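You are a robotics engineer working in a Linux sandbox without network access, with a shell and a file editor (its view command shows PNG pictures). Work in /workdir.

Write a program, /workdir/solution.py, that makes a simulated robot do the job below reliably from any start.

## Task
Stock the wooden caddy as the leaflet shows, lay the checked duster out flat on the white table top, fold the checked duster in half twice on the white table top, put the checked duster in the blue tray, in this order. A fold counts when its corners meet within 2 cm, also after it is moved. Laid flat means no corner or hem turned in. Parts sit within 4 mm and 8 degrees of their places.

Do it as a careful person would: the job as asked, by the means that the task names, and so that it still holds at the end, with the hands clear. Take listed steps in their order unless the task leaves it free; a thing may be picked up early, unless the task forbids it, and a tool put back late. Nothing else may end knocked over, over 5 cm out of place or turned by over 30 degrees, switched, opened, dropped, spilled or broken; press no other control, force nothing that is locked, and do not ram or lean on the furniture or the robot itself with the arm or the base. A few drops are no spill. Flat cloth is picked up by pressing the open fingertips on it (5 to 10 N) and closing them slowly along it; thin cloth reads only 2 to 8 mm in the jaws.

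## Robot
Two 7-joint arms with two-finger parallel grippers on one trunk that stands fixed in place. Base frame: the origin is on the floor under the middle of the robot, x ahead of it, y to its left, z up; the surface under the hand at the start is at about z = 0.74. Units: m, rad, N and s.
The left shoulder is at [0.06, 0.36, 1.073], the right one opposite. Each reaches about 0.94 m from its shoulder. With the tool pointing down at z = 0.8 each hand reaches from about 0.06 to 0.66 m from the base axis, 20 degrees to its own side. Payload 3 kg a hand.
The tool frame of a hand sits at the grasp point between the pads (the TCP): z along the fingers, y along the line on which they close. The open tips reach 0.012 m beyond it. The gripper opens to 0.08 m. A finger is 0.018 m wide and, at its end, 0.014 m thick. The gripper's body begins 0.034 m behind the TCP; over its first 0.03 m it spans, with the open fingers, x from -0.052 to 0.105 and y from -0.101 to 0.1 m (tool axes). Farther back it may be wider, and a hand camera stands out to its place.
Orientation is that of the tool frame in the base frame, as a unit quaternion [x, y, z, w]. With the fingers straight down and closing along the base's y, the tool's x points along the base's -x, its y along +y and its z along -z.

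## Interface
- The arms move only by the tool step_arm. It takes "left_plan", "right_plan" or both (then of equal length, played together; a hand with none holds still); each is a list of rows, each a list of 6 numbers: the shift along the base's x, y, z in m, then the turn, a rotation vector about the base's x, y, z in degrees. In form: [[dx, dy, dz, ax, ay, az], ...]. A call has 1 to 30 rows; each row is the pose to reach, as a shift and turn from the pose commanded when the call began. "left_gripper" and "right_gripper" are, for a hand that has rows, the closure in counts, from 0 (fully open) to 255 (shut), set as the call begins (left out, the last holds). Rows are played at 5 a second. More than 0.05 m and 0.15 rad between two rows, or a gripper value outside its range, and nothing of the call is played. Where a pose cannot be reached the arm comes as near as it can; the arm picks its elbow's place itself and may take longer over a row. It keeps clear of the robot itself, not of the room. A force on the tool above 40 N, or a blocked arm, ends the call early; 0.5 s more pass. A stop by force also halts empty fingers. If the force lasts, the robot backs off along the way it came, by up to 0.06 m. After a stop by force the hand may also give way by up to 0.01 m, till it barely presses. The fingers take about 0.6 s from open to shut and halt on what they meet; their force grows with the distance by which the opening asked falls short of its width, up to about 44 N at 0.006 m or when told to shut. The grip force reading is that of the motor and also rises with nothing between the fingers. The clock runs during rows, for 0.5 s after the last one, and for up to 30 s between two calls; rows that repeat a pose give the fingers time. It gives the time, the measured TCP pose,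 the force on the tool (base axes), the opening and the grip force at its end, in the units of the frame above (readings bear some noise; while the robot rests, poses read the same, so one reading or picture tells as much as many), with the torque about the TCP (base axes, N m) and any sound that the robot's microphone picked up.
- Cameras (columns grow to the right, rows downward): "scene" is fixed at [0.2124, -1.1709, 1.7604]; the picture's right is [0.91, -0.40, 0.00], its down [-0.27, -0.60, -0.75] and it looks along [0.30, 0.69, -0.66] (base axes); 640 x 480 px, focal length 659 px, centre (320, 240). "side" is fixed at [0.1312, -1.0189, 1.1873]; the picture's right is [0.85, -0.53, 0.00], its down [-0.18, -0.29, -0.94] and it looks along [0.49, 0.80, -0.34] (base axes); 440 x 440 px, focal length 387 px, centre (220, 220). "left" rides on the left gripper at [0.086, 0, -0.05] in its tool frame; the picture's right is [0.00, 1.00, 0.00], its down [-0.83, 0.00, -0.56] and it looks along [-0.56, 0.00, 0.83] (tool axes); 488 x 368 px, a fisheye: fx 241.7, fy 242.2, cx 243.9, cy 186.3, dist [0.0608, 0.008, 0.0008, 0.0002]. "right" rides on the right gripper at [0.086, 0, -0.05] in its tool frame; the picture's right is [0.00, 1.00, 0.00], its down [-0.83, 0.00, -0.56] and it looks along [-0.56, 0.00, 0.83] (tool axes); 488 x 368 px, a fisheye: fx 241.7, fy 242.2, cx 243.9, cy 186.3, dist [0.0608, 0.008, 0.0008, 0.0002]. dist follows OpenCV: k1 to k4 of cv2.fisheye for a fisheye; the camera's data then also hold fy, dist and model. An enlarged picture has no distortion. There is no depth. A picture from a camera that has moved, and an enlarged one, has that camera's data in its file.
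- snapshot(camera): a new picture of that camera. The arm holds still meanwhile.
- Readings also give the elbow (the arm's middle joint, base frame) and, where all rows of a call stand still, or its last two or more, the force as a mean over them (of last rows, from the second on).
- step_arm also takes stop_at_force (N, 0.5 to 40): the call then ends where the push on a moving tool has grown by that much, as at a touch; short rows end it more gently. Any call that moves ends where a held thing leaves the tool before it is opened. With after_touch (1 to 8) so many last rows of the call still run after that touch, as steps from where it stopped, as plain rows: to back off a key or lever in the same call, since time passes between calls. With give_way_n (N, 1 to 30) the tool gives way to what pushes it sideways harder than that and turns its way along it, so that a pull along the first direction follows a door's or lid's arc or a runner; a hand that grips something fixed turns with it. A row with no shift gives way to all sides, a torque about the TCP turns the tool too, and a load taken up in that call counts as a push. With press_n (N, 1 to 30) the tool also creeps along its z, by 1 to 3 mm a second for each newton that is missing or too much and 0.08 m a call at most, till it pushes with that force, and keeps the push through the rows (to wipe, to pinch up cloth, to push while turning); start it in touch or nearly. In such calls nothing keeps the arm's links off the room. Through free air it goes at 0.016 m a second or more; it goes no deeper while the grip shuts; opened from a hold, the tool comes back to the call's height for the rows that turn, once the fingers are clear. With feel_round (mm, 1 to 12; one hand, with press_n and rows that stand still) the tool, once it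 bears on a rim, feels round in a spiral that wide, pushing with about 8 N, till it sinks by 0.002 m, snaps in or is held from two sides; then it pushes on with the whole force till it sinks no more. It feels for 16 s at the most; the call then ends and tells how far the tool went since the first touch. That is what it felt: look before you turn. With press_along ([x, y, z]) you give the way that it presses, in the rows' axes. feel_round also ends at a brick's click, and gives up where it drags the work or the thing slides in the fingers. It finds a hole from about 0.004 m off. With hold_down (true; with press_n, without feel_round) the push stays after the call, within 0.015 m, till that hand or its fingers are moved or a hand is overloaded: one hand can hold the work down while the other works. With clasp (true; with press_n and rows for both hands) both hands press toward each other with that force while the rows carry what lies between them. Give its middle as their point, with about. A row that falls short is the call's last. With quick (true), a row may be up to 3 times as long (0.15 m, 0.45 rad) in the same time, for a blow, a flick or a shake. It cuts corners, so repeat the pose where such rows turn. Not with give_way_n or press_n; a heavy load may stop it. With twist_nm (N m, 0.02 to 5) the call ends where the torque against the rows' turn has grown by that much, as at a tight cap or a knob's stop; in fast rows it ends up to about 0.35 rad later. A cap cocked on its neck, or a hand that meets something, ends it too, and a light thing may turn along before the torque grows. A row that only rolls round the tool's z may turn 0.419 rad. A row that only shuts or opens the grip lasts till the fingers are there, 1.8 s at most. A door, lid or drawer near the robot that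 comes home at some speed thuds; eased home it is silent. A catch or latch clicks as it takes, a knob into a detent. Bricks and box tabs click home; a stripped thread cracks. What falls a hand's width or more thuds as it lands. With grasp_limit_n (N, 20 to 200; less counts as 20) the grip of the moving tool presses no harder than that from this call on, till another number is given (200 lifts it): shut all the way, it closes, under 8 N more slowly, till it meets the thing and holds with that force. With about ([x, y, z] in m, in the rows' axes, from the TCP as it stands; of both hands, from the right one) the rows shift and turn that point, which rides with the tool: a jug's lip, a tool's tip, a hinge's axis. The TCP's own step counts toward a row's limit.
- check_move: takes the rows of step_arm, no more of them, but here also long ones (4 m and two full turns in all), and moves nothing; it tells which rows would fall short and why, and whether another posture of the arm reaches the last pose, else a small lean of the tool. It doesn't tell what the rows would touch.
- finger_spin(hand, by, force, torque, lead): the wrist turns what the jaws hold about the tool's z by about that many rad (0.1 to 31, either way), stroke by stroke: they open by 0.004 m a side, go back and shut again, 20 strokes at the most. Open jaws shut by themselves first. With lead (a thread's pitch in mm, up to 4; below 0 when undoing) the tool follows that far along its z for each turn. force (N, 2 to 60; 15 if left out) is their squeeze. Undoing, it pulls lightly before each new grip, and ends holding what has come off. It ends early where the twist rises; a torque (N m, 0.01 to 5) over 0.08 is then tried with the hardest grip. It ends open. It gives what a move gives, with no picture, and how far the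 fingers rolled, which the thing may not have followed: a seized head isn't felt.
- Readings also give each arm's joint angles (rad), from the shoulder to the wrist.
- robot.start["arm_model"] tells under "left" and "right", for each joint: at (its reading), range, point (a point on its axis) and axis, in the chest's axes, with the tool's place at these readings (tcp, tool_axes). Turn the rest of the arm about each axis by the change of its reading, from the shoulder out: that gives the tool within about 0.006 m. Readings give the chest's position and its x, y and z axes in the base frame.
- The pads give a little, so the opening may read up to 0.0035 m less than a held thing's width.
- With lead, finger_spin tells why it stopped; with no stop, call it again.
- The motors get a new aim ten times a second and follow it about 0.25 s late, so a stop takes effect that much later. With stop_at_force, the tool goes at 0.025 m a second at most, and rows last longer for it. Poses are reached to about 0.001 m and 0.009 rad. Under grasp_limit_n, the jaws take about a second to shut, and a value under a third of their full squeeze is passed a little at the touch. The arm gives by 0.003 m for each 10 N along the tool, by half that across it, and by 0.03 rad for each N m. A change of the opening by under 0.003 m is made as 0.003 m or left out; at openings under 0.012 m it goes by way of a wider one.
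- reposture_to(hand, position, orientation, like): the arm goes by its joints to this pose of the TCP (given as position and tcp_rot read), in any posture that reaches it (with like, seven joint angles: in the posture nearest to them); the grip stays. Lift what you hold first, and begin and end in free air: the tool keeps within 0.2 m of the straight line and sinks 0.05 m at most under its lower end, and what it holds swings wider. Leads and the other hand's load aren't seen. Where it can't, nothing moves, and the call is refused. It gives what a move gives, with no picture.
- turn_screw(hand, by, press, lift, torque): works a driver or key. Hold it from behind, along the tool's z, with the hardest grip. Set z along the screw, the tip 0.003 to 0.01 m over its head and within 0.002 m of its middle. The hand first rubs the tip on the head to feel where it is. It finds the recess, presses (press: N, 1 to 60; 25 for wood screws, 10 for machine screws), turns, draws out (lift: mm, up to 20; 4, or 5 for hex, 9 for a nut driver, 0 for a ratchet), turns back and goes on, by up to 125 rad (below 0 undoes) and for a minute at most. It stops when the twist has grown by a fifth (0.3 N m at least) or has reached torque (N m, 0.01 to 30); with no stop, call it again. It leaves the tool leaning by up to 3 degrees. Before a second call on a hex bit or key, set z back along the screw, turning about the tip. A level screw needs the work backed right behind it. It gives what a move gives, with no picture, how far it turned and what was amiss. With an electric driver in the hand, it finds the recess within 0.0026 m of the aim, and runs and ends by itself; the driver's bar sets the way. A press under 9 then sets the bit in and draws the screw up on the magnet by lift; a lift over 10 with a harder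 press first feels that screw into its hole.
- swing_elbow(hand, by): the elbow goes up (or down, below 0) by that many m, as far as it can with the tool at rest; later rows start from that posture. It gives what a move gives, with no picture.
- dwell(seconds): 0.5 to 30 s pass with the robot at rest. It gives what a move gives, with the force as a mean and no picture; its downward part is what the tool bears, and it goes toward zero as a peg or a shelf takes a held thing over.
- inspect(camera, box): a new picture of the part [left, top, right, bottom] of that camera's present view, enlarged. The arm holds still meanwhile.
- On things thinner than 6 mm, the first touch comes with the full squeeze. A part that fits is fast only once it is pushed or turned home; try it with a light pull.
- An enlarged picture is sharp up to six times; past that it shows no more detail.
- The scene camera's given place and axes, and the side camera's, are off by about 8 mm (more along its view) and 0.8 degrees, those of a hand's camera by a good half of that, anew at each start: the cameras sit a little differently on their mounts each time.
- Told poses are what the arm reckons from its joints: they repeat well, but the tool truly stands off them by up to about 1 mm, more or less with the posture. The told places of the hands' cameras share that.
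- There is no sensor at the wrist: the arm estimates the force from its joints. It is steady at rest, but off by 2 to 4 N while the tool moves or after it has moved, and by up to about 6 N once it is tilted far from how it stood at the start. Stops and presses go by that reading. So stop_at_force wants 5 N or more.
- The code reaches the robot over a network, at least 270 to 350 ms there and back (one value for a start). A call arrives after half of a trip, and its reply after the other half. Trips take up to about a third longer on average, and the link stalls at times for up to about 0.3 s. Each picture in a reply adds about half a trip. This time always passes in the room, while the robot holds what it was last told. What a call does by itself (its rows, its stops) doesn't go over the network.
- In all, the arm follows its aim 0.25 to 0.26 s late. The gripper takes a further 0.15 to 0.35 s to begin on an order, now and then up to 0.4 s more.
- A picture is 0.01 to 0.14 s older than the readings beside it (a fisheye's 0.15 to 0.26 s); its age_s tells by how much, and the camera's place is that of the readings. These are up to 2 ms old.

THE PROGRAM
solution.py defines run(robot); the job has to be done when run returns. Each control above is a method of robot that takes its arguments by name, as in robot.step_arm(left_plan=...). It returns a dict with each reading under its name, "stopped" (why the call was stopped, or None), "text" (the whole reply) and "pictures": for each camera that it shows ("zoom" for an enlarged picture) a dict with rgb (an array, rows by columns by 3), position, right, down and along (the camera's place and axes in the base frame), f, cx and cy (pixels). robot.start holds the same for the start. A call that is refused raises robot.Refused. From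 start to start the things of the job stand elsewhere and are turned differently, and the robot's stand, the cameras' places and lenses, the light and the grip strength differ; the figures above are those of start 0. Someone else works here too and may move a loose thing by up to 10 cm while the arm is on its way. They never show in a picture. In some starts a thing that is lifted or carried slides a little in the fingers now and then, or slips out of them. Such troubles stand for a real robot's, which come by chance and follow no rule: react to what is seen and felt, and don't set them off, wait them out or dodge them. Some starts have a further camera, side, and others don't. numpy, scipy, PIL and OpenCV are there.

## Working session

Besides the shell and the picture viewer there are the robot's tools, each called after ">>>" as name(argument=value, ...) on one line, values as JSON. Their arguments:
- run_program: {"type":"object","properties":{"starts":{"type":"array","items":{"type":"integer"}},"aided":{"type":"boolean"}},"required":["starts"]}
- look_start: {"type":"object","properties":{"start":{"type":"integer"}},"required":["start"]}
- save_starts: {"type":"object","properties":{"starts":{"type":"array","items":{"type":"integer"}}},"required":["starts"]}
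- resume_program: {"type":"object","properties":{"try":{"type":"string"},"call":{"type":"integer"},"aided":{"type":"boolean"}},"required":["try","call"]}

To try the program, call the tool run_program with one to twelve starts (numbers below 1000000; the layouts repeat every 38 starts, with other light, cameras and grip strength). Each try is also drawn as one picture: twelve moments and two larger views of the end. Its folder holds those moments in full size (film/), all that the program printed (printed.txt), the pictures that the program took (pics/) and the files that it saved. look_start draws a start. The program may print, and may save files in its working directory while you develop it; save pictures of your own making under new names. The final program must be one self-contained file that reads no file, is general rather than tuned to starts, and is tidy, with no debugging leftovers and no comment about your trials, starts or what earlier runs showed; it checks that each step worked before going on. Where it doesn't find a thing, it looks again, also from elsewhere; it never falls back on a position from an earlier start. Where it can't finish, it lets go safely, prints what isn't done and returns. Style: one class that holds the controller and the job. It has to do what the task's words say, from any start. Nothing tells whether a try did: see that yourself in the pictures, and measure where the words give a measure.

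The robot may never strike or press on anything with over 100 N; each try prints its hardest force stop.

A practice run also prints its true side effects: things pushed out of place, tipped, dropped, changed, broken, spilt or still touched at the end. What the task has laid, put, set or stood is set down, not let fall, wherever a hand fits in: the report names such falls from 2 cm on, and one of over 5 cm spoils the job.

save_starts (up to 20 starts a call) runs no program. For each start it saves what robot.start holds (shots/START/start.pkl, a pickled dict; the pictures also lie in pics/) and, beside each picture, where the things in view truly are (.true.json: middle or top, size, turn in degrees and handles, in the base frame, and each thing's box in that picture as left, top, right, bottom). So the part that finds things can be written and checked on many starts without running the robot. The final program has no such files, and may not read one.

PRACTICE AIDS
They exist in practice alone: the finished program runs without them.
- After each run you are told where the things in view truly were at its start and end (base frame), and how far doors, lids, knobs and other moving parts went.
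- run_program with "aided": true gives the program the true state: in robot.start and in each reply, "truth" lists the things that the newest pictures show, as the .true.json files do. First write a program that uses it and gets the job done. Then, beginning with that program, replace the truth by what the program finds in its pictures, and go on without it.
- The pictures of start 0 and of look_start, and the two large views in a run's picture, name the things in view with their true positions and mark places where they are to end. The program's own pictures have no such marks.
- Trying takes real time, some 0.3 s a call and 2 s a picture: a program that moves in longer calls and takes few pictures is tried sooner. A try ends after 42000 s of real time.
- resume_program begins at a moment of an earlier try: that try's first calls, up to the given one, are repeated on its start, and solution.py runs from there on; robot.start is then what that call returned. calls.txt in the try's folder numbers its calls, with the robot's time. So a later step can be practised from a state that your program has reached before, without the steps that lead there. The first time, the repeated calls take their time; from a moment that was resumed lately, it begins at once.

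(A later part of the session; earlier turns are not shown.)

```bash
cd /workdir && wc -l src/*.py && cat src/a_head.py src/b_geometry.py src/c_control.py
```

```text
    91 src/a_head.py
   593 src/b_geometry.py
   351 src/c_control.py
   252 src/d_see.py
   255 src/e_parts.py
   296 src/f_stock.py
    62 src/g_look.py
   217 src/h_cloth.py
   132 src/i_flat.py
   273 src/j_fold.py
    59 src/k_run.py
     5 src/z_main.py
  2586 total
"""Stock the caddy, lay the duster flat, fold it twice and put it in the tray.

Lengths are in metres and angles in radians, in the base frame unless said
otherwise. A pose is a 4 x 4 matrix; a place on the table is (x, y, yaw).
"""
import itertools
from collections import namedtuple
from contextlib import suppress

import cv2
import numpy as np
from scipy import ndimage
from scipy.optimize import least_squares
from scipy.spatial.transform import Rotation

STEPS = ("stocking the caddy", "laying the duster flat", "folding it twice", "putting it in the tray",
         "drawing the tray back")

HANDS = ("left", "right")
OTHER = {"left": "right", "right": "left"}
SIDE = {"left": 1.0, "right": -1.0}
FULL_OPEN = 0.08
CAMERA_SEAT = np.array([0.086, 0.0, -0.05])
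STAND_HALF = np.array([0.165, 0.51])
COLUMN_RADIUS = 0.1
ELBOW_SWING = np.array([-0.8, 0.0, 1.0, 0.0, 0.0, 0.0, 0.0])

TABLE_Z = 0.74
TABLE_HALF = np.array([0.352, 0.685])
TRAY_HALF = np.array([0.145, 0.1175])
TRAY_HEIGHT = 0.035
TRAY_FLOOR = 0.004
LEAFLET_HALF_WIDTH = 0.21
LEAFLET_HEIGHT = 0.265
LEAFLET_SETBACK = 0.096
LEAFLET_DEPTH = 0.193

GLARE_GAIN = 0.69
HUES = {"red": 2, "amber": 32, "yellow": 49, "green": 141, "blue": 221}
BOARD_HALF = np.array([0.066, 0.126])
BOARD_Z = TABLE_Z + 0.018
PEG_RADIUS, PEG_Z, DISC_RADIUS = 0.005, TABLE_Z + 0.07, 0.026
HOLE_RADIUS, HOLE_Z, DOT_RADIUS, DOT_X = 0.0173, TABLE_Z + 0.006, 0.0063, -0.056
POST_RADIUS, POST_Z, POST_XY = 0.014, TABLE_Z + 0.08, (-0.031, -0.088)
CARRY_Z = POST_Z + 0.02
JAW_PLAY = 0.011
CADDY_LEEWAY = 0.04
SPINS = np.radians(np.arange(0, 360, 10))

DUSTER_HALF = np.array([0.207, 0.157])
FOLDED_HALF, QUARTER_HALF = DUSTER_HALF[::-1] / [1, 2], DUSTER_HALF[::-1] / 2
CHECK = 0.0356
HEM_STRIPE = 0.0055
HEAP_Z = TABLE_Z + 0.07
PINCH_Z = TABLE_Z + 0.014
THINNEST, DOUBLE, FOURFOLD = 0.0012, 0.00215, 0.0036
SLIDE_SPAN, TIP_SPAN, WIDE_SPAN = 0.02, 0.042, 0.07
RETRY_SPANS = (TIP_SPAN, WIDE_SPAN, 0.052, FULL_OPEN)
INSET = 0.031
NARROWEST = 0.16
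LONGEST_HANG = 0.5
DRAG = 0.06
EDGE_GAP = 0.035
PRESS_REACH, FOLD_REACH = 0.36, 0.77
HOVER = 0.08
OVERHANG = 0.0105
SIDESTEPS = 0.03 * np.array(sorted(range(-6, 7), key=abs))
HOOK_TILT, HOOK_INSET, HOOK_DEPTH = 0.25, 0.02, 0.02
# How far inside the table's edge and how high over it the open hand goes, as its outer finger lifts a hem.
HOOK_TRACK = ((0.008, 0.07), (0.008, 0.0065), (0.028, 0.0065), (0.035, 0.0115), (0.035, 0.025),
              *np.linspace((0.029, 0.0235), (0.009, 0.018), 4))

# A round part: its radius, the radius of its bore, its height, its outer rims as (radius, height),
# how high over its foot it is gripped, and the height at which it enters its seat.
Shape = namedtuple("Shape", "name radius bore height rims grip mouth")
SPOOL = Shape("spool", 0.022, 0.0058, 0.044, ((0.022, 0.0), (0.022, 0.044)), 0.033, PEG_Z)
POT = Shape("pot", 0.018, 0.0, 0.048, ((0.016, 0.002), (0.018, 0.039), (0.018, 0.048)), 0.041, BOARD_Z)
ROLL = Shape("tape roll", 0.027, 0.017, 0.019, ((0.027, 0.0), (0.027, 0.019)), 0.02, POST_Z)

# A part: where its foot is and which way its axis points. The leaflet's steps give that in the caddy's frame.
Part = namedtuple("Part", "colour shape spot axis", defaults=[(0.0, 0.0, 1.0)])
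STOCK = (Part("green", SPOOL, (0.036, -0.093, BOARD_Z)), Part("yellow", SPOOL, (0.036, -0.031, BOARD_Z)),
         Part("red", SPOOL, (0.036, 0.031, BOARD_Z)), Part("white", SPOOL, (0.036, 0.093, BOARD_Z)),
         Part("yellow", POT, (-0.028, -0.019, HOLE_Z)), Part("red", POT, (-0.028, 0.037, HOLE_Z)),
         Part("blue", POT, (-0.028, 0.093, HOLE_Z)),
         *(Part("amber", ROLL, (*POST_XY, BOARD_Z + below * ROLL.height)) for below in range(3)))

# A way to take cloth: how much it promises, the two spots to pinch, how far it will hang, and whether nearly open.
Hold = namedtuple("Hold", "merit spots hang opened")


def unit(vector):
    """The vector (or each vector of an array) scaled to length one."""
    vector = np.asarray(vector, float)
    return vector / np.maximum(np.linalg.norm(vector, axis=-1, keepdims=True), 1e-12)


def length(vector):
    """The length of a vector, or of each vector of an array."""
    return np.linalg.norm(vector, axis=-1)


def heading(angle):
    """The level unit vector of a yaw angle."""
    return np.stack([np.cos(angle), np.sin(angle)], -1)


def bearing(vector):
    """The yaw angle of a level vector."""
    vector = np.asarray(vector)
    return np.arctan2(vector[..., 1], vector[..., 0])


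def leftward(vector):
    """A level vector turned by a quarter turn to the left."""
    return np.stack([-vector[..., 1], vector[..., 0]], -1)


def wrap(angle):
    """The angle brought into -pi to pi."""
    return (angle + np.pi) % (2 * np.pi) - np.pi


def at_height(xy, z):
    """Level points with a height added."""
    xy = np.asarray(xy, float)[..., :2]
    return np.concatenate([xy, np.broadcast_to(z, xy.shape[:-1])[..., None]], -1)


def to_base(place, points):
    """Points given in the frame of a place (or of many places), in the base frame."""
    place, points = np.asarray(place, float), np.asarray(points, float)
    ahead = heading(place[..., 2])
    xy = place[..., :2] + points[..., :1] * ahead + points[..., 1:2] * leftward(ahead)
    return xy if points.shape[-1] == 2 else at_height(xy, points[..., 2])


def to_local(place, points):
    """Level points of the base frame, in the frame of a place."""
    place = np.asarray(place, float)
    offset, ahead = np.asarray(points)[..., :2] - place[..., :2], heading(place[..., 2])
    return np.stack([(offset * ahead).sum(-1), (offset * leftward(ahead)).sum(-1)], -1)


def within(place, half, points):
    """Which points lie over the rectangle of these half sides at a place."""
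    return (np.abs(to_local(place, points)) < half).all(-1)


def rigid(rotation, position):
    """The pose with this rotation matrix and position."""
    result = np.eye(4)
    result[:3, :3], result[:3, 3] = rotation, position
    return result


def upright(position, yaw=0.0):
    """The pose at a position that is only turned about the vertical."""
    return rigid(Rotation.from_rotvec([0.0, 0.0, yaw]).as_matrix(), position)


def transform(frame, points):
    """Points carried along by a pose."""
    return np.asarray(points) @ frame[:3, :3].T + frame[:3, 3]


def tool_pose(position, yaw=0.0, lean=(0.0, 0.0)):
    """A hand with its fingers down, its camera facing yaw and its jaws closing across that.

    lean is a level vector: the fingers point that way, tilted by its length.
    """
    tilt = Rotation.from_rotvec([lean[1], -lean[0], 0.0]) * Rotation.from_rotvec([0.0, 0.0, yaw])
    return rigid(tilt.as_matrix() @ np.diag([-1.0, 1.0, -1.0]), position)


def camera_pose(eye, yaw, lean):
    """The tool pose, turned as in tool_pose, that has the hand's camera at eye."""
    pose = tool_pose(eye, yaw, lean)
    return rigid(pose[:3, :3], transform(pose, -CAMERA_SEAT))


def shifted(pose, up=0.0, level=(0.0, 0.0)):
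    """The pose moved upward and along a level vector."""
    return rigid(pose[:3, :3], pose[:3, 3] + [level[0], level[1], up])


def turn_between(first, second):
    """The rotation vectors that take the first poses' axes to the second's."""
    change = second[..., :3, :3] @ np.swapaxes(first[..., :3, :3], -1, -2)
    return Rotation.from_matrix(change.reshape(-1, 3, 3)).as_rotvec().reshape(change.shape[:-1])


def subdivide(paths, step, swing):
    """Paths (per hand: alternatives x waypoints) cut into short moves that keep in step."""
    pieces = {hand: [path[:, :1]] for hand, path in paths.items()}
    for k in range(1, next(iter(paths.values())).shape[1]):
        legs = {hand: (path[:, k, :3, 3] - path[:, k - 1, :3, 3], turn_between(path[:, k - 1], path[:, k]))
                for hand, path in paths.items()}
        count = 1 + int(max(max(length(shift).max() / step, length(turn).max() / swing)
                            for shift, turn in legs.values()))
        for hand, (shift, turn) in legs.items():
            for share in np.arange(1, count + 1) / count:
                poses = paths[hand][:, k - 1].copy()
                poses[:, :3, :3] = Rotation.from_rotvec(share * turn).as_matrix() @ poses[:, :3, :3]
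                poses[:, :3, 3] += share * shift
                pieces[hand].append(poses[:, None])
    return {hand: np.concatenate(poses, 1) for hand, poses in pieces.items()}


def block(place, half, top, radius=0.0):
    """An obstacle: a box with rounded upright edges that stands on the floor."""
    return np.array([*place, *half, radius, top], float)


def side_gap(obstacle, points):
    """The level distance of points from an obstacle, below zero inside it."""
    beyond = np.abs(to_local(obstacle[:3], points)) - obstacle[3:5]
    return length(np.maximum(beyond, 0)) + np.minimum(beyond.max(-1), 0) - obstacle[5]


def gap(obstacles, points):
    """The distance of points from the nearest obstacle, below zero inside one."""
    least = np.full(points.shape[:-1], 1.0)
    for obstacle in obstacles:
        near = points[..., 2] < obstacle[6] + 0.12
        aside, above = side_gap(obstacle, points[near]), points[near][:, 2] - obstacle[6]
        distance = np.hypot(np.maximum(aside, 0), np.maximum(above, 0)) + np.minimum(np.maximum(aside, above), 0)
        least[near] = np.minimum(least[near], distance)
    return least


def rectangle(half):
    """The corners of a rectangle about the origin, anticlockwise."""
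    return np.array([[1, 1], [-1, 1], [-1, -1], [1, -1]]) * np.asarray(half, float)


def along_sides(corners, count=24):
    """Points spread over the sides of a polygon: the first of each side, then the second, and so on."""
    return np.concatenate(np.linspace(corners, np.roll(corners, -1, 0), count))


def grid(*axes):
    """All combinations of the values on the axes, one a row."""
    return np.stack(np.meshgrid(*axes, indexing="ij"), -1).reshape(-1, len(axes))


def project(view, points):
    """The pixels at which a view shows points."""
    local = (np.asarray(points) - view["frame"][:3, 3]) @ view["frame"][:3, :3]
    if view["dist"] is None:
        scale = 1 / np.maximum(local[..., 2], 1e-4)
    else:
        radius = np.maximum(np.hypot(local[..., 0], local[..., 1]), 1e-9)
        angle = np.arctan2(radius, local[..., 2])
        scale = angle * np.polyval([*view["dist"][::-1], 1.0], angle ** 2) / radius
    return view["centre"] + view["focal"] * local[..., :2] * scale[..., None]


def sight_lines(view, pixels):
    """The directions in which a view's pixels look."""
    flat = (np.asarray(pixels, float) - view["centre"]) / view["focal"]
    if view["dist"] is None:
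        local = unit(at_height(flat, 1.0))
    else:
        angles = np.linspace(0, 1.6, 800)
        angle = np.interp(length(flat), angles * np.polyval([*view["dist"][::-1], 1.0], angles ** 2), angles)
        local = at_height(unit(flat) * np.sin(angle)[..., None], np.cos(angle))
    return local @ view["frame"][:3, :3].T


def ground(view):
    """Where the sight line of each pixel of a view meets the plane of the table."""
    rows, columns = view["image"].shape[:2]
    lines = sight_lines(view, np.stack(np.meshgrid(np.arange(columns), np.arange(rows)), -1))
    eye = view["frame"][:3, 3]
    return eye + lines * (TABLE_Z - eye[2]) / np.minimum(lines[..., 2:], -0.01)


def sample(view, points, image=None):
    """What a view (or an image made of it) shows at points; NaN where they are hidden."""
    image = view["image"] if image is None else image
    pixels = project(view, points).astype(np.float32)
    count = pixels.size // 2
    rows = np.resize(pixels, (count // 1024 + 1, 1024, 2))
    values = cv2.remap(image, rows, None, cv2.INTER_LINEAR, borderValue=(np.nan,) * 4)
    return values.reshape(-1, *image.shape[2:])[:count].reshape(*pixels.shape[:-1], *image.shape[2:])


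def level_grid(centre, reach, step, z):
    """A square raster of points about a centre; columns run along x and rows along y."""
    ticks = np.arange(-round(reach / step), round(reach / step) + 1) * step
    return at_height(np.stack(np.meshgrid(ticks, ticks), -1) + np.asarray(centre)[:2], z)


def lightness(image):
    """High on the table and on most things on it, low on the green walls and the dark floor."""
    red, green, blue = np.moveaxis(np.log(image + 8), -1, 0)
    return np.maximum(red, blue) - 5 * np.clip(np.minimum(green - red, 3 * (green - blue)), 0, 0.2)


def blueness(image):
    """High on what is blue."""
    return 2 * np.clip(np.log((image[..., 2] + 8) / (image[..., :2].max(-1) + 8)), 0, 0.5)


def tint(image, colour):
    """From 0 to 1: how clearly each pixel has a colour. White stands for any light grey; a glare shifts hues."""
    hue, saturation, value = np.moveaxis(cv2.cvtColor(np.nan_to_num(image), cv2.COLOR_RGB2HSV), -1, 0)
    if colour == "white":
        share = np.clip((0.25 - saturation) / 0.1, 0, 1) * np.clip((value - 70) / 40, 0, 1)
    else:
        least = 0.25 if colour == "amber" else 0.35
        off = np.abs((hue - HUES[colour] + 180) % 360 - 180) - 21 * (value > value.max() - 3)
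        share = np.clip((saturation - least) / 0.15, 0, 1) * np.clip((11 - off) / 4, 0, 1) * (value > 25)
    return np.where(np.isfinite(image[..., 0]), share, np.nan).astype(np.float32)


def redness(image):
    """High on what is red or pink, as three in four of the duster's checks are; about zero on the table."""
    red, green, blue = np.moveaxis(np.log(image + 8), -1, 0)
    return red - green - np.abs(green - blue)


def reddish(image):
    """From 0 to 1: how clearly each pixel is red or pink, as three in four of the duster's checks are."""
    red, green, blue = np.moveaxis(np.log(image + 8), -1, 0)
    return np.clip((red - green - 1.5 * np.abs(green - blue) - 0.05) / 0.08, 0, 1)


def disc(radius):
    """A round brush of a radius in pixels."""
    return cv2.getStructuringElement(cv2.MORPH_ELLIPSE, (2 * radius + 1,) * 2)


def largest_patch(mask, reach):
    """The rows and columns of the border of a mask's largest patch, gaps of a reach (in pixels) closed."""
    borders, _ = cv2.findContours(cv2.morphologyEx(mask, cv2.MORPH_CLOSE, disc(reach)), cv2.RETR_EXTERNAL,
                                  cv2.CHAIN_APPROX_NONE)
    return tuple(max(borders, key=cv2.contourArea, default=np.zeros((0, 1, 2), int))[::-1, 0, ::-1].T)


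def evenly(loop, step):
    """Points a step apart along a closed line, slightly smoothed."""
    loop = ndimage.gaussian_filter1d(loop, 1.5, axis=0, mode="wrap")
    loop = np.vstack([loop, loop[:1]])
    run = np.r_[0.0, np.cumsum(length(np.diff(loop, axis=0)))]
    return np.transpose([np.interp(np.arange(0, run[-1], step), run, axis) for axis in loop.T])


def hull_line(outline):
< truncated lines 365-804 >
...      break
        return best

    def travel(self, *orders):
        """Take the arms through free air by one of orders. Where there is no way, they draw back and try other elbows."""
        def swung(hand, goal):
            return self.solve(hand, goal[None] + swing * ELBOW_SWING, self.flange(hand, goal[None]), 8)[0][0]

        for swing in (0.0, 0.0, -0.7, 0.7):
            stations = self.stations([(hand, swung(hand, goal)) for hand, goal in order] for order in orders)
            if stations is not None:
                try:
                    for hand, posture in stations:
                        self.reposture(hand, posture)
                    return
                except RuntimeError as trouble:
                    if not isinstance(trouble.__cause__, self.robot.Refused):
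                        raise
            self.draw_back()
        raise RuntimeError("the arms have no free way")

    def draw_back(self):
        """Raise the hands over the things on the table and take them a little toward where they wait."""
        paths = {}
        for hand, posture in self.rest.items():
            way, up = (self.flange(hand, posture[None])[0] - self.aim[hand])[:2, 3], max(CARRY_Z - self.aim[hand][2, 3], 0)
            paths[hand] = [shifted(self.aim[hand], up), shifted(self.aim[hand], up + 0.02, min(length(way), 0.08) * unit(way))]
        if paths:
            self.move(paths)

    def reposture(self, hand, posture):
        """Turn an arm's joints evenly to a posture, in two legs if the tool would swing wide."""
        if self.knocks > 2:
            raise InterruptedError("the arms keep meeting things that were not seen")
        joints = np.linspace(self.joints(hand), posture, 13)
        poses = self.flange(hand, joints)
        tips = poses[:, :3, 3]
        if (min(tips[[0, -1], 2]) - tips[:, 2].min() > 0.035
                or length(tips - np.linspace(tips[0], tips[-1], 13)).max() > 0.15):
            self.reposture(hand, joints[6])
        reply = self.order("reposture_to", hand=hand, position=tips[-1].tolist(), like=posture.tolist(),
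                           orientation=Rotation.from_matrix(poses[-1, :3, :3]).as_quat().tolist())
        self.aim[hand] = self.pose(hand) if reply["stopped"] else poses[-1]
        self.knocks += "force" in (reply["stopped"] or "")
        if reply["stopped"]:
            raise RuntimeError(reply["stopped"])

    def park(self, hand):
        """Draw an arm back to its own side, clear of the work."""
        if hand not in self.rest:
            shoulder, side = self.arms[hand]["points"][0, :2], SIDE[hand]
            choices = [(abs(swing - 0.6) + 4 * reach,
                        [tool_pose(at_height(shoulder + reach * heading(side * swing), TABLE_Z + 0.3), side * swing)])
                       for swing in np.arange(-0.6, 0.9, 0.15) for reach in (0.33, 0.39)]
            found = self.plan({hand: choices}, margin=0.04)
            if found is None:
                raise RuntimeError(f"the {hand} arm has no place to wait")
            self.rest[hand] = found[hand]["posture"]
        self.travel([(hand, self.rest[hand])])

    # ------------------------------------------------------------ arm model and planning

    def arm_model(self, hand):
        """The joints of an arm in the base frame, and balls that fill its links."""
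        told = self.robot.start["arm_model"][hand]
        chest = rigid(np.transpose(self.robot.start["chest axes"]), self.robot.start["chest position"])
        points, axes = transform(chest, told["point"]), unit(np.array(told["axis"]) @ chest[:3, :3].T)
        tool = chest @ rigid(Rotation.from_matrix(np.transpose(told["tool_axes"])).as_matrix(), told["tcp"])
        upper = unit(points[2] - points[1])
        fore = axes[4] * np.sign(axes[4] @ (points[4] - points[3]))
        inward, fingers = -SIDE[hand] * axes[5], tool[:3, 2]
        hub = tool[:3, 3] + fingers * ((points[5] - tool[:3, 3]) @ fingers)
        balls = [(2, points[1] + along * upper, 0.06) for along in (0.12, 0.22)]
        balls += [(3, points[3] + across * axes[3], 0.057) for across in (-0.06, 0.0, 0.06)]
        balls += [(4, points[4] - back * fore + across * inward, radius) for back, across, radius in (
            (0.29, 0.0, 0.06), (0.22, 0.0, 0.06), (0.17, 0.045, 0.05), (0.12, 0.075, 0.038),
            (0.07, 0.085, 0.038), (0.0, 0.08, 0.052), (0.0, 0.04, 0.05), (0.0, -0.005, 0.05))]
        balls += [(5, hub + along * fingers, 0.047) for along in (-0.035, 0.0, 0.04, 0.075)]
        low, high = np.transpose(told["range"])
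        return {"zero": np.array(told["at"]), "low": low + 0.04, "high": high - 0.04, "points": points, "axes": axes,
                "tool": tool, "links": np.array([ball[0] for ball in balls]),
                "balls": np.array([[*ball[1], ball[2]] for ball in balls])}

    @staticmethod
    def gripper_balls(opening):
        """Balls (x, y, z, radius in the tool frame) that fill the gripper; the fingers come first."""
        fingers = [(0.0, side * (opening / 2 + out), z, radius)
                   for out, z, radius in ((0.007, 0.004, 0.0085), (0.008, -0.008, 0.009),
                                          (0.013, -0.02, 0.01), (0.016, -0.032, 0.012)) for side in (-1, 1)]
        body = [(0.0, y, -0.057, 0.023) for y in np.linspace(-0.081, 0.081, 9)]
        body += [(0.0, y, -0.09, 0.026) for y in np.linspace(-0.078, 0.078, 5)]
        fittings = [(-0.034, 0.0, -0.064, 0.024), (0.089, 0.0, -0.067, 0.021), (0.056, 0.0, -0.087, 0.014),
                    (-0.048, 0.048, -0.135, 0.026), (-0.048, -0.048, -0.135, 0.026)]
        return np.array(fingers + body + fittings)

    def link_frames(self, hand, joints):
        """How each link has moved from the model's posture, for rows of joint angles."""
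        arm = self.arms[hand]
        turns = (joints - arm["zero"])[..., None] * arm["axes"]
        frames = np.zeros((len(joints), 7, 4, 4))
        frames[..., :3, :3] = Rotation.from_rotvec(turns.reshape(-1, 3)).as_matrix().reshape(-1, 7, 3, 3)
        frames[..., :3, 3] = arm["points"] - np.einsum("nkij,kj->nki", frames[..., :3, :3], arm["points"])
        frames[..., 3, 3] = 1
        for k in range(1, 7):
            frames[:, k] = frames[:, k - 1] @ frames[:, k]
        return frames

    def flange(self, hand, joints):
        """The tool poses for rows of joint angles."""
        return self.link_frames(hand, joints)[:, 6] @ self.arms[hand]["tool"]

    def body(self, hand, joints, opening, laden=False):
        """Centres (per row of joint angles) and radii of the balls of gripper, arm and, if laden, what it holds."""
        arm, gripper = self.arms[hand], self.gripper_balls(opening)
        gripper = np.vstack([gripper, self.load[hand]]) if laden else gripper
        centres = np.vstack([transform(arm["tool"], gripper[:, :3]), arm["balls"][:, :3]])
        frames = self.link_frames(hand, joints)[:, np.r_[np.full(len(gripper), 6), arm["links"]], :3]
        return (np.einsum("nkij,kj->nki", frames[..., :3], centres) + frames[..., 3],
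                np.r_[gripper[:, 3], arm["balls"][:, 3]])

    def solve(self, hand, joints, goals, rounds):
        """Move rows of joint angles by the least change toward poses; also tells which get there."""
        arm = self.arms[hand]
        for remaining in range(rounds, -1, -1):
            frames = self.link_frames(hand, joints)
            tools = frames[:, 6] @ arm["tool"]
            error = np.hstack([goals[:, :3, 3] - tools[:, :3, 3], 0.3 * turn_between(tools, goals)])
            if remaining == 0 or np.abs(error).max() < 1e-5:
                break
            axes = np.einsum("nkij,kj->nki", frames[..., :3, :3], arm["axes"])
            points = np.einsum("nkij,kj->nki", frames[..., :3, :3], arm["points"]) + frames[..., :3, 3]
            rates = np.concatenate([np.cross(axes, tools[:, None, :3, 3] - points), 0.3 * axes], 2)
            normal = rates.transpose(0, 2, 1) @ rates + 1e-4 * np.eye(6)
            change = (rates @ np.linalg.solve(normal, error[..., None]))[..., 0]
            change /= np.maximum(np.abs(change).max(1, keepdims=True) / 0.5, 1)
            joints = np.clip(joints + change, arm["low"], arm["high"])
        wrist = frames[:, 4, :3, :3] @ arm["points"][4] + frames[:, 4, :3, 3]
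        return joints, (length(error) < 0.001) & (length(wrist - arm["points"][0]) < 0.711)

    def obstacles(self, without=None):
        """All that the arms must keep off but the table top; without is a part to leave out."""
        found = [block([*to_base(self.table, way * (TABLE_HALF + 2)), self.table[2]], (2, 2), 3.0)
                 for way in np.eye(2)]
        if self.leaflet is None:
            found.append(block([*to_base(self.table, [0.22, 0]), self.table[2]], (0.12, TABLE_HALF[1]),
                               TABLE_Z + LEAFLET_HEIGHT))
        for share in np.linspace(0, 1, 8, endpoint=False) if self.leaflet is not None else ():
            front = share * LEAFLET_SETBACK
            found.append(block([*to_base(self.leaflet, [(front + LEAFLET_DEPTH) / 2, 0]), self.leaflet[2]],
                               ((LEAFLET_DEPTH - front) / 2, LEAFLET_HALF_WIDTH),
                               TABLE_Z + (share + 0.125) * LEAFLET_HEIGHT))
        for way in np.vstack([np.eye(2), -np.eye(2)]) if self.tray is not None else ():
            found.append(block([*to_base(self.tray, way * (TRAY_HALF - 0.002)), self.tray[2]],
                               np.where(way, 0.002, TRAY_HALF), TABLE_Z + TRAY_HEIGHT))
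        return found + self.caddy_obstacles(without)

    def room(self, centres, radii, obstacles):
        """How far rows of balls keep from obstacles, from the robot's stand and, the fingers apart, from the table."""
        tops = gap([block(self.table, TABLE_HALF, TABLE_Z), block((0, 0, 0), STAND_HALF, TABLE_Z + 0.01)], centres) - radii
        columns = [block([*arm["points"][0, :2], 0], (0, 0), arm["points"][0, 2] - 0.1, COLUMN_RADIUS)
                   for arm in self.arms.values()]
        return np.minimum((gap([*obstacles, *columns], centres) - radii).min(-1), tops[..., 8:].min(-1))

    @staticmethod
    def room_between(first, second):
        """How far two arms, each given as centres and radii, keep apart beyond what the robot demands."""
        distance = length(first[0][..., :, None, :] - second[0][..., None, :, :])
        return (distance - first[1][:, None] - second[1]).min((-1, -2)) - 0.025

    def route_room(self, hand, postures, other):
        """The least room on an arm's way by the joints through postures, the other arm being in a posture."""
        joints = np.vstack([np.linspace(start, end, 24) for start, end in zip(postures, postures[1:])])
        centres, radii = body = self.body(hand, joints, self.opening(hand), laden=True)
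        return min(self.room(*body, self.obstacles()).min(), (centres[..., 2] - radii).min() - TABLE_Z,
                   self.room_between(body, self.body(OTHER[hand], other[None], FULL_OPEN)).min())

    def trace(self, hand, paths, elbows):
        """The joint angles along finely cut paths, and which of the paths the arm can follow."""
        side, first = SIDE[hand], paths[:, 0]
        toward = bearing(first[:, :2, 3] - 0.2 * first[:, :2, 2] - self.arms[hand]["points"][0, :2])
        roll = side * (bearing(first[:, :2, 1] - leftward(first[:, :2, 0])) - np.pi / 2 - toward)
        middle = (self.arms[hand]["low"][6] + self.arms[hand]["high"][6]) / 2
        joints = [0.0, 0.4, 0.0, 1.9, 0.0, 0.9, 0.0] + np.outer(elbows, ELBOW_SWING)
        joints[:, 0] -= side * toward
        joints[:, 6] = middle + wrap(roll - middle)
        joints, able = self.solve(hand, joints, first, 14)
        course = np.repeat(joints[:, None], paths.shape[1], 1)
        for k in range(1, paths.shape[1]):
            live = np.flatnonzero(able)
            if len(live):
                course[live, k], able[live] = self.solve(hand, course[live, k - 1], paths[live, k], 3)
        return course, able

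    def plan(self, choices, opening=FULL_OPEN, margin=0.01, obstacles=None, swings=(0.0, -0.7, 0.7)):
        """The cheapest of each hand's (cost, waypoints) choices that the arms can follow together.

        Gives, per hand, the choice's index, path, cost and starting posture, or None.
        """
        obstacles = self.obstacles() if obstacles is None else obstacles
        fine = subdivide({hand: np.array([path for _, path in options]) for hand, options in choices.items()},
                         0.06, 0.35)
        ranked = {}
        for hand, options in choices.items():
            index, elbows = np.tile(np.arange(len(options)), len(swings)), np.repeat(swings, len(options))
            course, able = self.trace(hand, fine[hand][index], elbows)
            if not able.any():
                return None
            course, index, elbows = course[able], index[able], elbows[able]
            centres, radii = self.body(hand, course.reshape(-1, 7), opening)
            centres = centres.reshape(*course.shape[:2], -1, 3)
            room = self.room(centres, radii, obstacles).min(1)
            cost = (np.array([options[i][0] for i in index]) + 0.2 * np.abs(elbows)
                    + 40 * np.maximum(margin + 0.012 - room, 0) + 0.02 * length(course[:, 0] - self.joints(hand)))
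            ranked[hand] = [{"index": index[i], "path": options[index[i]][1], "cost": cost[i],
                             "posture": course[i, 0], "body": (centres[i], radii)}
                            for i in np.argsort(cost) if room[i] >= margin][:40]
        for picks in sorted(itertools.product(*ranked.values()), key=lambda ps: sum(p["cost"] for p in ps)):
            bodies = [pick["body"] for pick in picks]
            idle = OTHER[next(iter(choices))]
            if len(picks) == 1:
                bodies.append(self.body(idle, self.rest.get(idle, self.joints(idle))[None], FULL_OPEN))
            if self.room_between(*[(c[:1], r) for c, r in bodies]).min() > 0.005 \
                    and self.room_between(*bodies).min() > 0.005:
                return dict(zip(choices, picks))
        return None

    @staticmethod
    def cost_of(plan):
        """What a plan costs in all."""
        return sum(way["cost"] for way in plan.values())

    def cheapest(self, plans):
        """The cheapest of plans, of which some may be None."""
        best = min(filter(None, plans), key=self.cost_of, default=None)
        if best is None:
            raise RuntimeError("no hand can get there")
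        return best

    def take_up(self, plan):
        """Bring the arms to the start of a plan; an arm that has no part in it waits aside."""
        for hand in HANDS:
            if hand not in plan:
                self.park(hand)
        orders = list(itertools.permutations([(hand, way["posture"]) for hand, way in plan.items()]))
        self.travel(*orders, *([(order[-1][0], self.rest[order[-1][0]]), *order] for order in orders))
```

```bash
cd /workdir && cat src/h_cloth.py src/k_run.py src/z_main.py
```

```text
    # ------------------------------------------------------------ handling cloth

    def free_room(self, points, overhang=0.0):
        """How far points lie from the things on the table and from its edge, which they may pass by overhang."""
        raster = level_grid(self.table, 0.85, 0.005, TABLE_Z)[..., :2]
        things = [block(self.tray, TRAY_HALF, TABLE_Z), *self.obstacles()]
        room = np.min([(TABLE_HALF + overhang - np.abs(to_local(self.table, raster))).min(-1),
                       *(side_gap(thing, raster) for thing in things)], 0)
        cells = np.moveaxis((points - raster[0, 0]) / 0.005, -1, 0)[::-1]
        return ndimage.map_coordinates(room, cells, order=1, cval=-1)

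    def work_spot(self, left=0.0, clear=0.42):
        """The middle of the room for the duster: before the robot or to the left of that, but clear of the caddy."""
        along = min(to_local(self.table, [0.55, left])[1], to_local(self.table, self.caddy)[1] - clear)
        return to_base(self.table, [-0.18, along])

    def reaching(self, hand, position, yaw, lean):
        """A tool pose that leans toward yaw by lean, tilted outward or inward as far as the arm needs."""
        shoulder = self.arms[hand]["points"][0]
        for tilt in np.arange(0.0, 0.9, 0.06) * np.sign(length(position[:2] - shoulder[:2]) - 0.45):
            pose = tool_pose(position, yaw, lean * heading(yaw) + tilt * unit(position[:2] - shoulder[:2]))
            hub, fingers = transform(pose, [0, 0, -0.207]) - shoulder, pose[:3, 2]
            if 0.23 < length(hub - 0.088 * unit(hub - fingers * (hub @ fingers))) < 0.695:
                break
        return pose

    def plan_pinches(self, tracks, opening, leaning=np.inf, pressed=(0,)):
        """Plan for hands to come down on the first place of their tracks, follow them and rise from the last.

        A track's rows are x, y, yaw and z; the jaws close across the yaw. A hand may lean in the first rows.
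        In the pressed rows its fingertips are level, and its arm is stretched far enough to press gently.
        """
        choices = {}
        for hand, track in tracks.items():
            if pressed and length(track[0, :2] - self.arms[hand]["points"][0, :2]) < PRESS_REACH:
                return None
            choices[hand] = []
            for flip, lean in grid([0.0, np.pi], [0.0, 0.2, -0.2, 0.4, -0.4, 0.6]):
                path = [self.reaching(hand, row[[0, 1, 3]], row[2] + flip, lean * (k < leaning)) for k, row in enumerate(track)]
                path = [shifted(pose, 0.035 * abs(pose[2, 1])) for pose in path]
                for k in pressed:
                    path[k] = tool_pose(track[k, [0, 1, 3]], track[k, 2] + flip, lean * heading(track[k, 2] + flip))
                choices[hand].append((2 * abs(lean) + 20 * abs(path[0][2, 1]),
                                      [shifted(path[0], HOVER), *path, shifted(path[-1], HOVER)]))
        return self.plan(choices, opening, 0.005)

    def follow(self, plan, first, last, step, **options):
        """Take the hands through a stretch of their planned paths."""
        return self.move({hand: way["path"][first:last] for hand, way in plan.items()}, step, **options)

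    def nudge(self, shifts, step=0.01, **options):
        """Shift hands, each by its own level vector and, if a third number is given, upward."""
        return self.move({hand: [shifted(self.aim[hand], sum(shift[2:]), shift)] for hand, shift in shifts.items()},
                         step, **options)

    def bear_down(self, hands):
        """Feel gently for the cloth and press the fingertips on it. Returns whether all hands found it.

        Fingers chatter where they press hard on thin cloth, and jam on the bare table, so they keep just off that.
        """
        shifts = {}
        for hand in hands:
            self.nudge({hand: (0, 0, -0.012)}, 0.0015, stop_at_force=5)
            *slopes, height = np.abs(self.pose(hand)[2])
            thickness = height - np.dot(slopes, [0.009, self.opening(hand) / 2, 0.012]) - TABLE_Z
            shifts[hand] = (0, 0, 0.0008 if thickness < 0.0007 else -min(0.0008 + 0.35 * thickness, 0.003))
        self.nudge(shifts, settle=2)
        if max(shifts.values())[2] > 0: print("Trouble bare")  # dev
        return all(up < 0 for _, _, up in shifts.values())

    def ease_off(self, hands):
        """Take the push off the fingertips."""
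        self.nudge(dict.fromkeys(hands, (0, 0, 0.009)), 0.02, settle=2)
        self.aim.update({hand: self.pose(hand) for hand in hands})

    def slide(self, plan, opening):
        """Press the fingertips on the duster and slide it slowly as planned, or as far as it goes easily. Gives its turn."""
        self.come_down(plan, opening)
        if self.bear_down(plan):
            self.move({hand: [shifted(pose, self.aim[hand][2, 3] - pose[2, 3]) for pose in way["path"][2:-1]]
                       for hand, way in plan.items()}, 0.005, stop_at_force=25)
            if self.readings["stopped"]: print("Trouble slide stopped")  # dev
        self.ease_off(plan)
        self.withdraw(plan)
        return next(turn_between(way["path"][1], self.aim[hand])[2] for hand, way in plan.items())

    def come_down(self, plan, opening):
        """Bring the open fingers down to the first place of a plan."""
        self.take_up(plan)
        self.move({hand: [way["path"][0], *(shifted(way["path"][1], up) for up in (0.014, 0.005, 0.0))]
                   for hand, way in plan.items()}, 0.025, opening=opening)

    def take_hold(self, plan, opening):
        """Come down round a rigid thing as planned and shut the jaws on it. Tells whether they got there."""
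        self.take_up(plan)
        self.move({hand: [way["path"][0], shifted(way["path"][1], 0.03)] for hand, way in plan.items()}, opening=opening)
        if self.follow(plan, 1, 2, 0.005, stop_at_force=8):
            return False
        self.set_jaws(plan, 0.0, grasp_limit_n=200)
        return True

    def pinch(self, plan, opening):
        """Pinch up cloth where a plan comes down. A hand that misses it tries once more, with its jaws wider."""
        self.come_down(plan, opening)
        self.gather(plan)
        for hand in plan:
            if self.opening(hand) < THINNEST:
                print("Trouble repinch")  # dev
                self.set_jaws([hand], WIDE_SPAN)
                self.gather([hand])
        self.check_hold(plan)

    def gather(self, hands):
        """Press the open fingertips on the cloth just under them and shut them along it."""
        self.bear_down(hands)
        if self.set_jaws(hands, 0.0, grasp_limit_n=200, stop_at_force=30):
            self.set_jaws(hands, 0.0)
        self.ease_off(hands)

    def check_hold(self, hands):
        """Make sure that hands have cloth in their jaws."""
        if min(map(self.opening, hands)) < THINNEST:
            raise RuntimeError("it is not in the fingers")

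    def withdraw(self, hands):
        """Raise hands off the cloth, and a little apart if they are two."""
        middle = np.mean([self.aim[hand][:2, 3] for hand in hands], 0)
        self.move({hand: [shifted(self.aim[hand], 0.7 * HOVER),
                          shifted(self.aim[hand], HOVER, 0.025 * unit(self.aim[hand][:2, 3] - middle))] for hand in hands}, 0.025, exact=False)

    def let_go(self, hands, opening):
        """Open the jaws and rise."""
        self.set_jaws(hands, opening)
        self.move({hand: [shifted(self.aim[hand], HOVER)] for hand in hands}, 0.025, exact=False)

    def put_down(self):
        """After a mishap, bring what the hands still hold well over the table, lower it and let go."""
        hands = [hand for hand in HANDS if self.opening(hand) < 0.02 or self.aim[hand][2, 3] < CARRY_Z]
        if any(THINNEST < self.opening(hand) < 0.02 for hand in hands):
            spots = np.array([self.aim[hand][:3, 3] for hand in hands])
            inward = max(0.2 - TABLE_HALF[0] - to_local(self.table, spots)[:, 0].max(), 0) * heading(self.table[2])
            low = PINCH_Z + 0.03 if self.free_room(spots[:, :2] + inward, 0.2).min() > 0.1 else CARRY_Z
            sink = max(spots[:, 2].min() - low, -0.01)
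            with suppress(RuntimeError):
                self.move({hand: [shifted(self.aim[hand], 0.01), *(shifted(self.aim[hand], up, inward) for up in (0.01, -sink))]
                           for hand in hands}, 0.025)
        for hand in hands:
            with suppress(RuntimeError):
                self.let_go([hand], TIP_SPAN)

    def lay_track(self, hold, end, hang, kind, heights):
        """Rows of x, y, yaw and z along which cloth is lifted at hold and drawn out flat to end.

        Either its tail is set on the table, or all of it is lowered before the table and drawn "in" over the edge.
        heights tell how far it rises straight up, how high it is drawn along and how high that ends.
        """
        rise, low, last = heights
        if kind == "in":
            edge = to_local(self.table, end)[0] + TABLE_HALF[0]
            slope = [(edge + 0.05, hang + 0.015), (edge + 0.05, low + 0.02), (edge, low), (0.05, low)]
        else:
            landed = (hang - 0.065, hang - 0.035) if kind == "out" else (0.6 * hang + 0.7 * DRAG, 0.7 * hang)
            slope = [(hang + DRAG, hang + 0.015), landed, (0.13, 0.11), (0.06, 0.05)]
        aloft = hold + (to_base(end, [-slope[0][0], 0.0, end[2]]) - hold) * [[0.0] * 3, [0.25, 0.25, 0.6], [0.6, 0.6, 1.0]]
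        return np.array([*([*place, PINCH_Z + up + 0.015] for place, up in zip(aloft, (rise, (rise + 2 * hang) / 3, hang))),
                         *([*to_base(end, [-back, 0.0, end[2]]), PINCH_Z + up] for back, up in (*slope, (0.005, low), (0.0, last)))])

    def lay_ends(self, grip, hang, width, kind, goal):
        """The places to which a grip may draw cloth, and how ill each suits for room, reach and its goal.

        It is drawn "in" over the table's edge, "out" till its leading hem has passed the edge, or just "on" the table.
        """
        depth, spares, yaws = {"in": (hang + EDGE_GAP, np.arange(-0.03, 0.14, 0.01), [0]),
                               "out": (-0.015, np.zeros(1), [180]),
                               "on": (0.04, np.arange(0.0, 0.5, 0.02), range(-180, 180, 10))}[kind]
        ends = self.on_table(depth + spares - TABLE_HALF[0], np.arange(-0.6, 0.6, 0.02), np.radians(yaws))
        cloth = grid(np.linspace(-hang - DRAG - 0.1 * (kind == "out"), 0.03, 8), np.linspace(-0.5, 0.5, 7) * width)
        room = self.free_room(to_base(ends[:, None], cloth), kind != "on").reshape(-1, 8, 7)
        costs = 2 * np.exp(-room[:, 1:].min((1, 2)) / 0.025) + 3 * length(to_base(ends, [-0.45 * hang, 0.0]) - goal)
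        spares = to_local(self.table, ends)[:, 0] + TABLE_HALF[0] - depth
        costs += np.exp(-room.min((1, 2)) / 0.03) * (kind != "in") + np.maximum(5 * spares, -15 * spares) * (kind != "on")
        for (hand, pinch), (back, least, most) in itertools.product(grip.items(), (
                (0.0, 0.25, 0.815), (hang - INSET, 0.42, 0.9), (hang + DRAG, 0.25, 0.9))):
            arm = to_base(ends, pinch[:2] - [back, 0]) - self.arms[hand]["points"][0, :2]
            costs += 30 * ((length(arm) - 0.7).clip(0) ** 2 + (least - length(arm)).clip(0) + (length(arm) > most))
            if len(grip) == 2:
                askew = wrap(ends[:, 2] + bearing(pinch[:2]) - bearing(arm))
                costs += 100 * (0.12 + 0.2 * back - SIDE[hand] * 2 * length(pinch[:2]) * askew).clip(0) ** 2
        return ends, costs

    def plan_lay(self, grips, hang, width, opening, heights, goal=None):
        """Plan to lift cloth and draw it out flat where there is most room. Gives the cost, the plan and its end.

        grips are the (hold, grip, kinds) to choose from: the hold (x, y, yaw, z) faces the way the cloth is to be
        drawn, the grip gives each hand's pinch (x, y, yaw) in its frame, and kinds tells what each kind of lay costs.
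        """
        options = []
        for hold, grip, kinds in grips:
            start = self.plan_pinches(tracks_of(grip, hold[None]), opening)
            for kind in kinds if start else ():
                ends, costs = self.lay_ends(grip, hang, width, kind, self.work_spot() if goal is None else goal)
                facing = bearing(grip["left"][:2]) - np.pi / 2 if len(grip) == 2 else -hold[2]
                turns = wrap(ends[:, 2] + facing) - wrap(hold[2] + facing)
                costs += kinds[kind] + 0.15 * np.abs(turns) + self.cost_of(start)
                for _ in range(6 if kind == "on" else 3):
                    best = costs.argmin()
                    end = np.r_[ends[best, :2], hold[2] + turns[best]]
                    tracks = tracks_of(grip, np.vstack([hold, self.lay_track(hold[:3], end, hang, kind, heights)]))
                    options += [(costs[best], end, tracks, np.inf, kind), (costs[best] + 2, end, tracks, 3, kind)]
                    costs[length(ends[:, :2] - ends[best, :2]) + 0.15 * np.abs(turns - turns[best]) < 0.055] = np.inf
        for cost, end, tracks, leaning, kind in sorted(options, key=lambda option: option[0])[:20]:
            plan = cost < 25 and self.plan_pinches(tracks, opening, leaning)
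            if plan:
                print("  lay", round(cost, 2), *tracks, end, kind, leaning, round(self.cost_of(plan), 1))  # dev
                return cost, plan, end
        raise RuntimeError("the hands cannot lay it out")

    # ------------------------------------------------------------ the job

    def stock_caddy(self):
        """Seat all the parts, in the leaflet's order."""
        self.get_bearings()
        for step in STOCK:
            try:
                self.stock_part(step)
            except RuntimeError as trouble:
                raise RuntimeError(f"the {step.colour} {step.shape.name}: {trouble}") from trouble
        self.steps_done = 1

    def put_duster_away(self):
        """Lay the duster flat, fold it twice and stow it, the tray being drawn aside. After a mishap all is done anew."""
        for slack in 0.001 * np.arange(6):
            self.drag_tray(self.on_table([-0.15], [-0.54], [0.0])[0])
            self.lay_flat()
            self.steps_done = 2
            print("STAGE flat")  # dev
            try:
                self.fold(DUSTER_HALF, THINNEST, (0.0, -0.002))
                self.fold(FOLDED_HALF, DOUBLE, (-0.005, 0.0))
                self.check_folds(slack)
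                self.stow()
                if not within(self.tray, TRAY_HALF + 0.005, self.check_folds(slack + 0.001)).all():
                    raise RuntimeError("it does not lie in the tray")
                print("STAGE stowed", spread(TC(self)) if self.truth else 0)  # dev
                self.steps_done = 4
                return
            except RuntimeError as trouble:
                print(f"Trouble with the duster: {trouble}")
                self.steps_done = 1
                self.put_down()
        raise RuntimeError("it would not stay folded")

    def tidy_duster(self):
        """Put the duster away in the tray, and draw that back to where it stood."""
        self.duster, self.heap = self.duster if self.heap else self.work_spot(), []
        self.see_tray()
        home = self.tray
        self.home = home  # dev
        try:
            self.put_duster_away()
        finally:
            self.drag_tray(home)
        print("STAGE home", spread(TC(self)) if self.truth else 0)  # dev

    def work(self):
        """Do the job, or tell what is not done and let go safely. The hands end clear of the work."""
        try:
            self.stock_caddy()
            self.tidy_duster()
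        except (RuntimeError, InterruptedError) as trouble:
            print(f"Not done: {', '.join(STEPS[self.steps_done:])} ({trouble})")
            self.put_down()
        for hand in HANDS:
            with suppress(RuntimeError, InterruptedError):
                self.park(hand)


def run(robot):
    """Do the whole job with a robot."""
    Job(robot).work()
```

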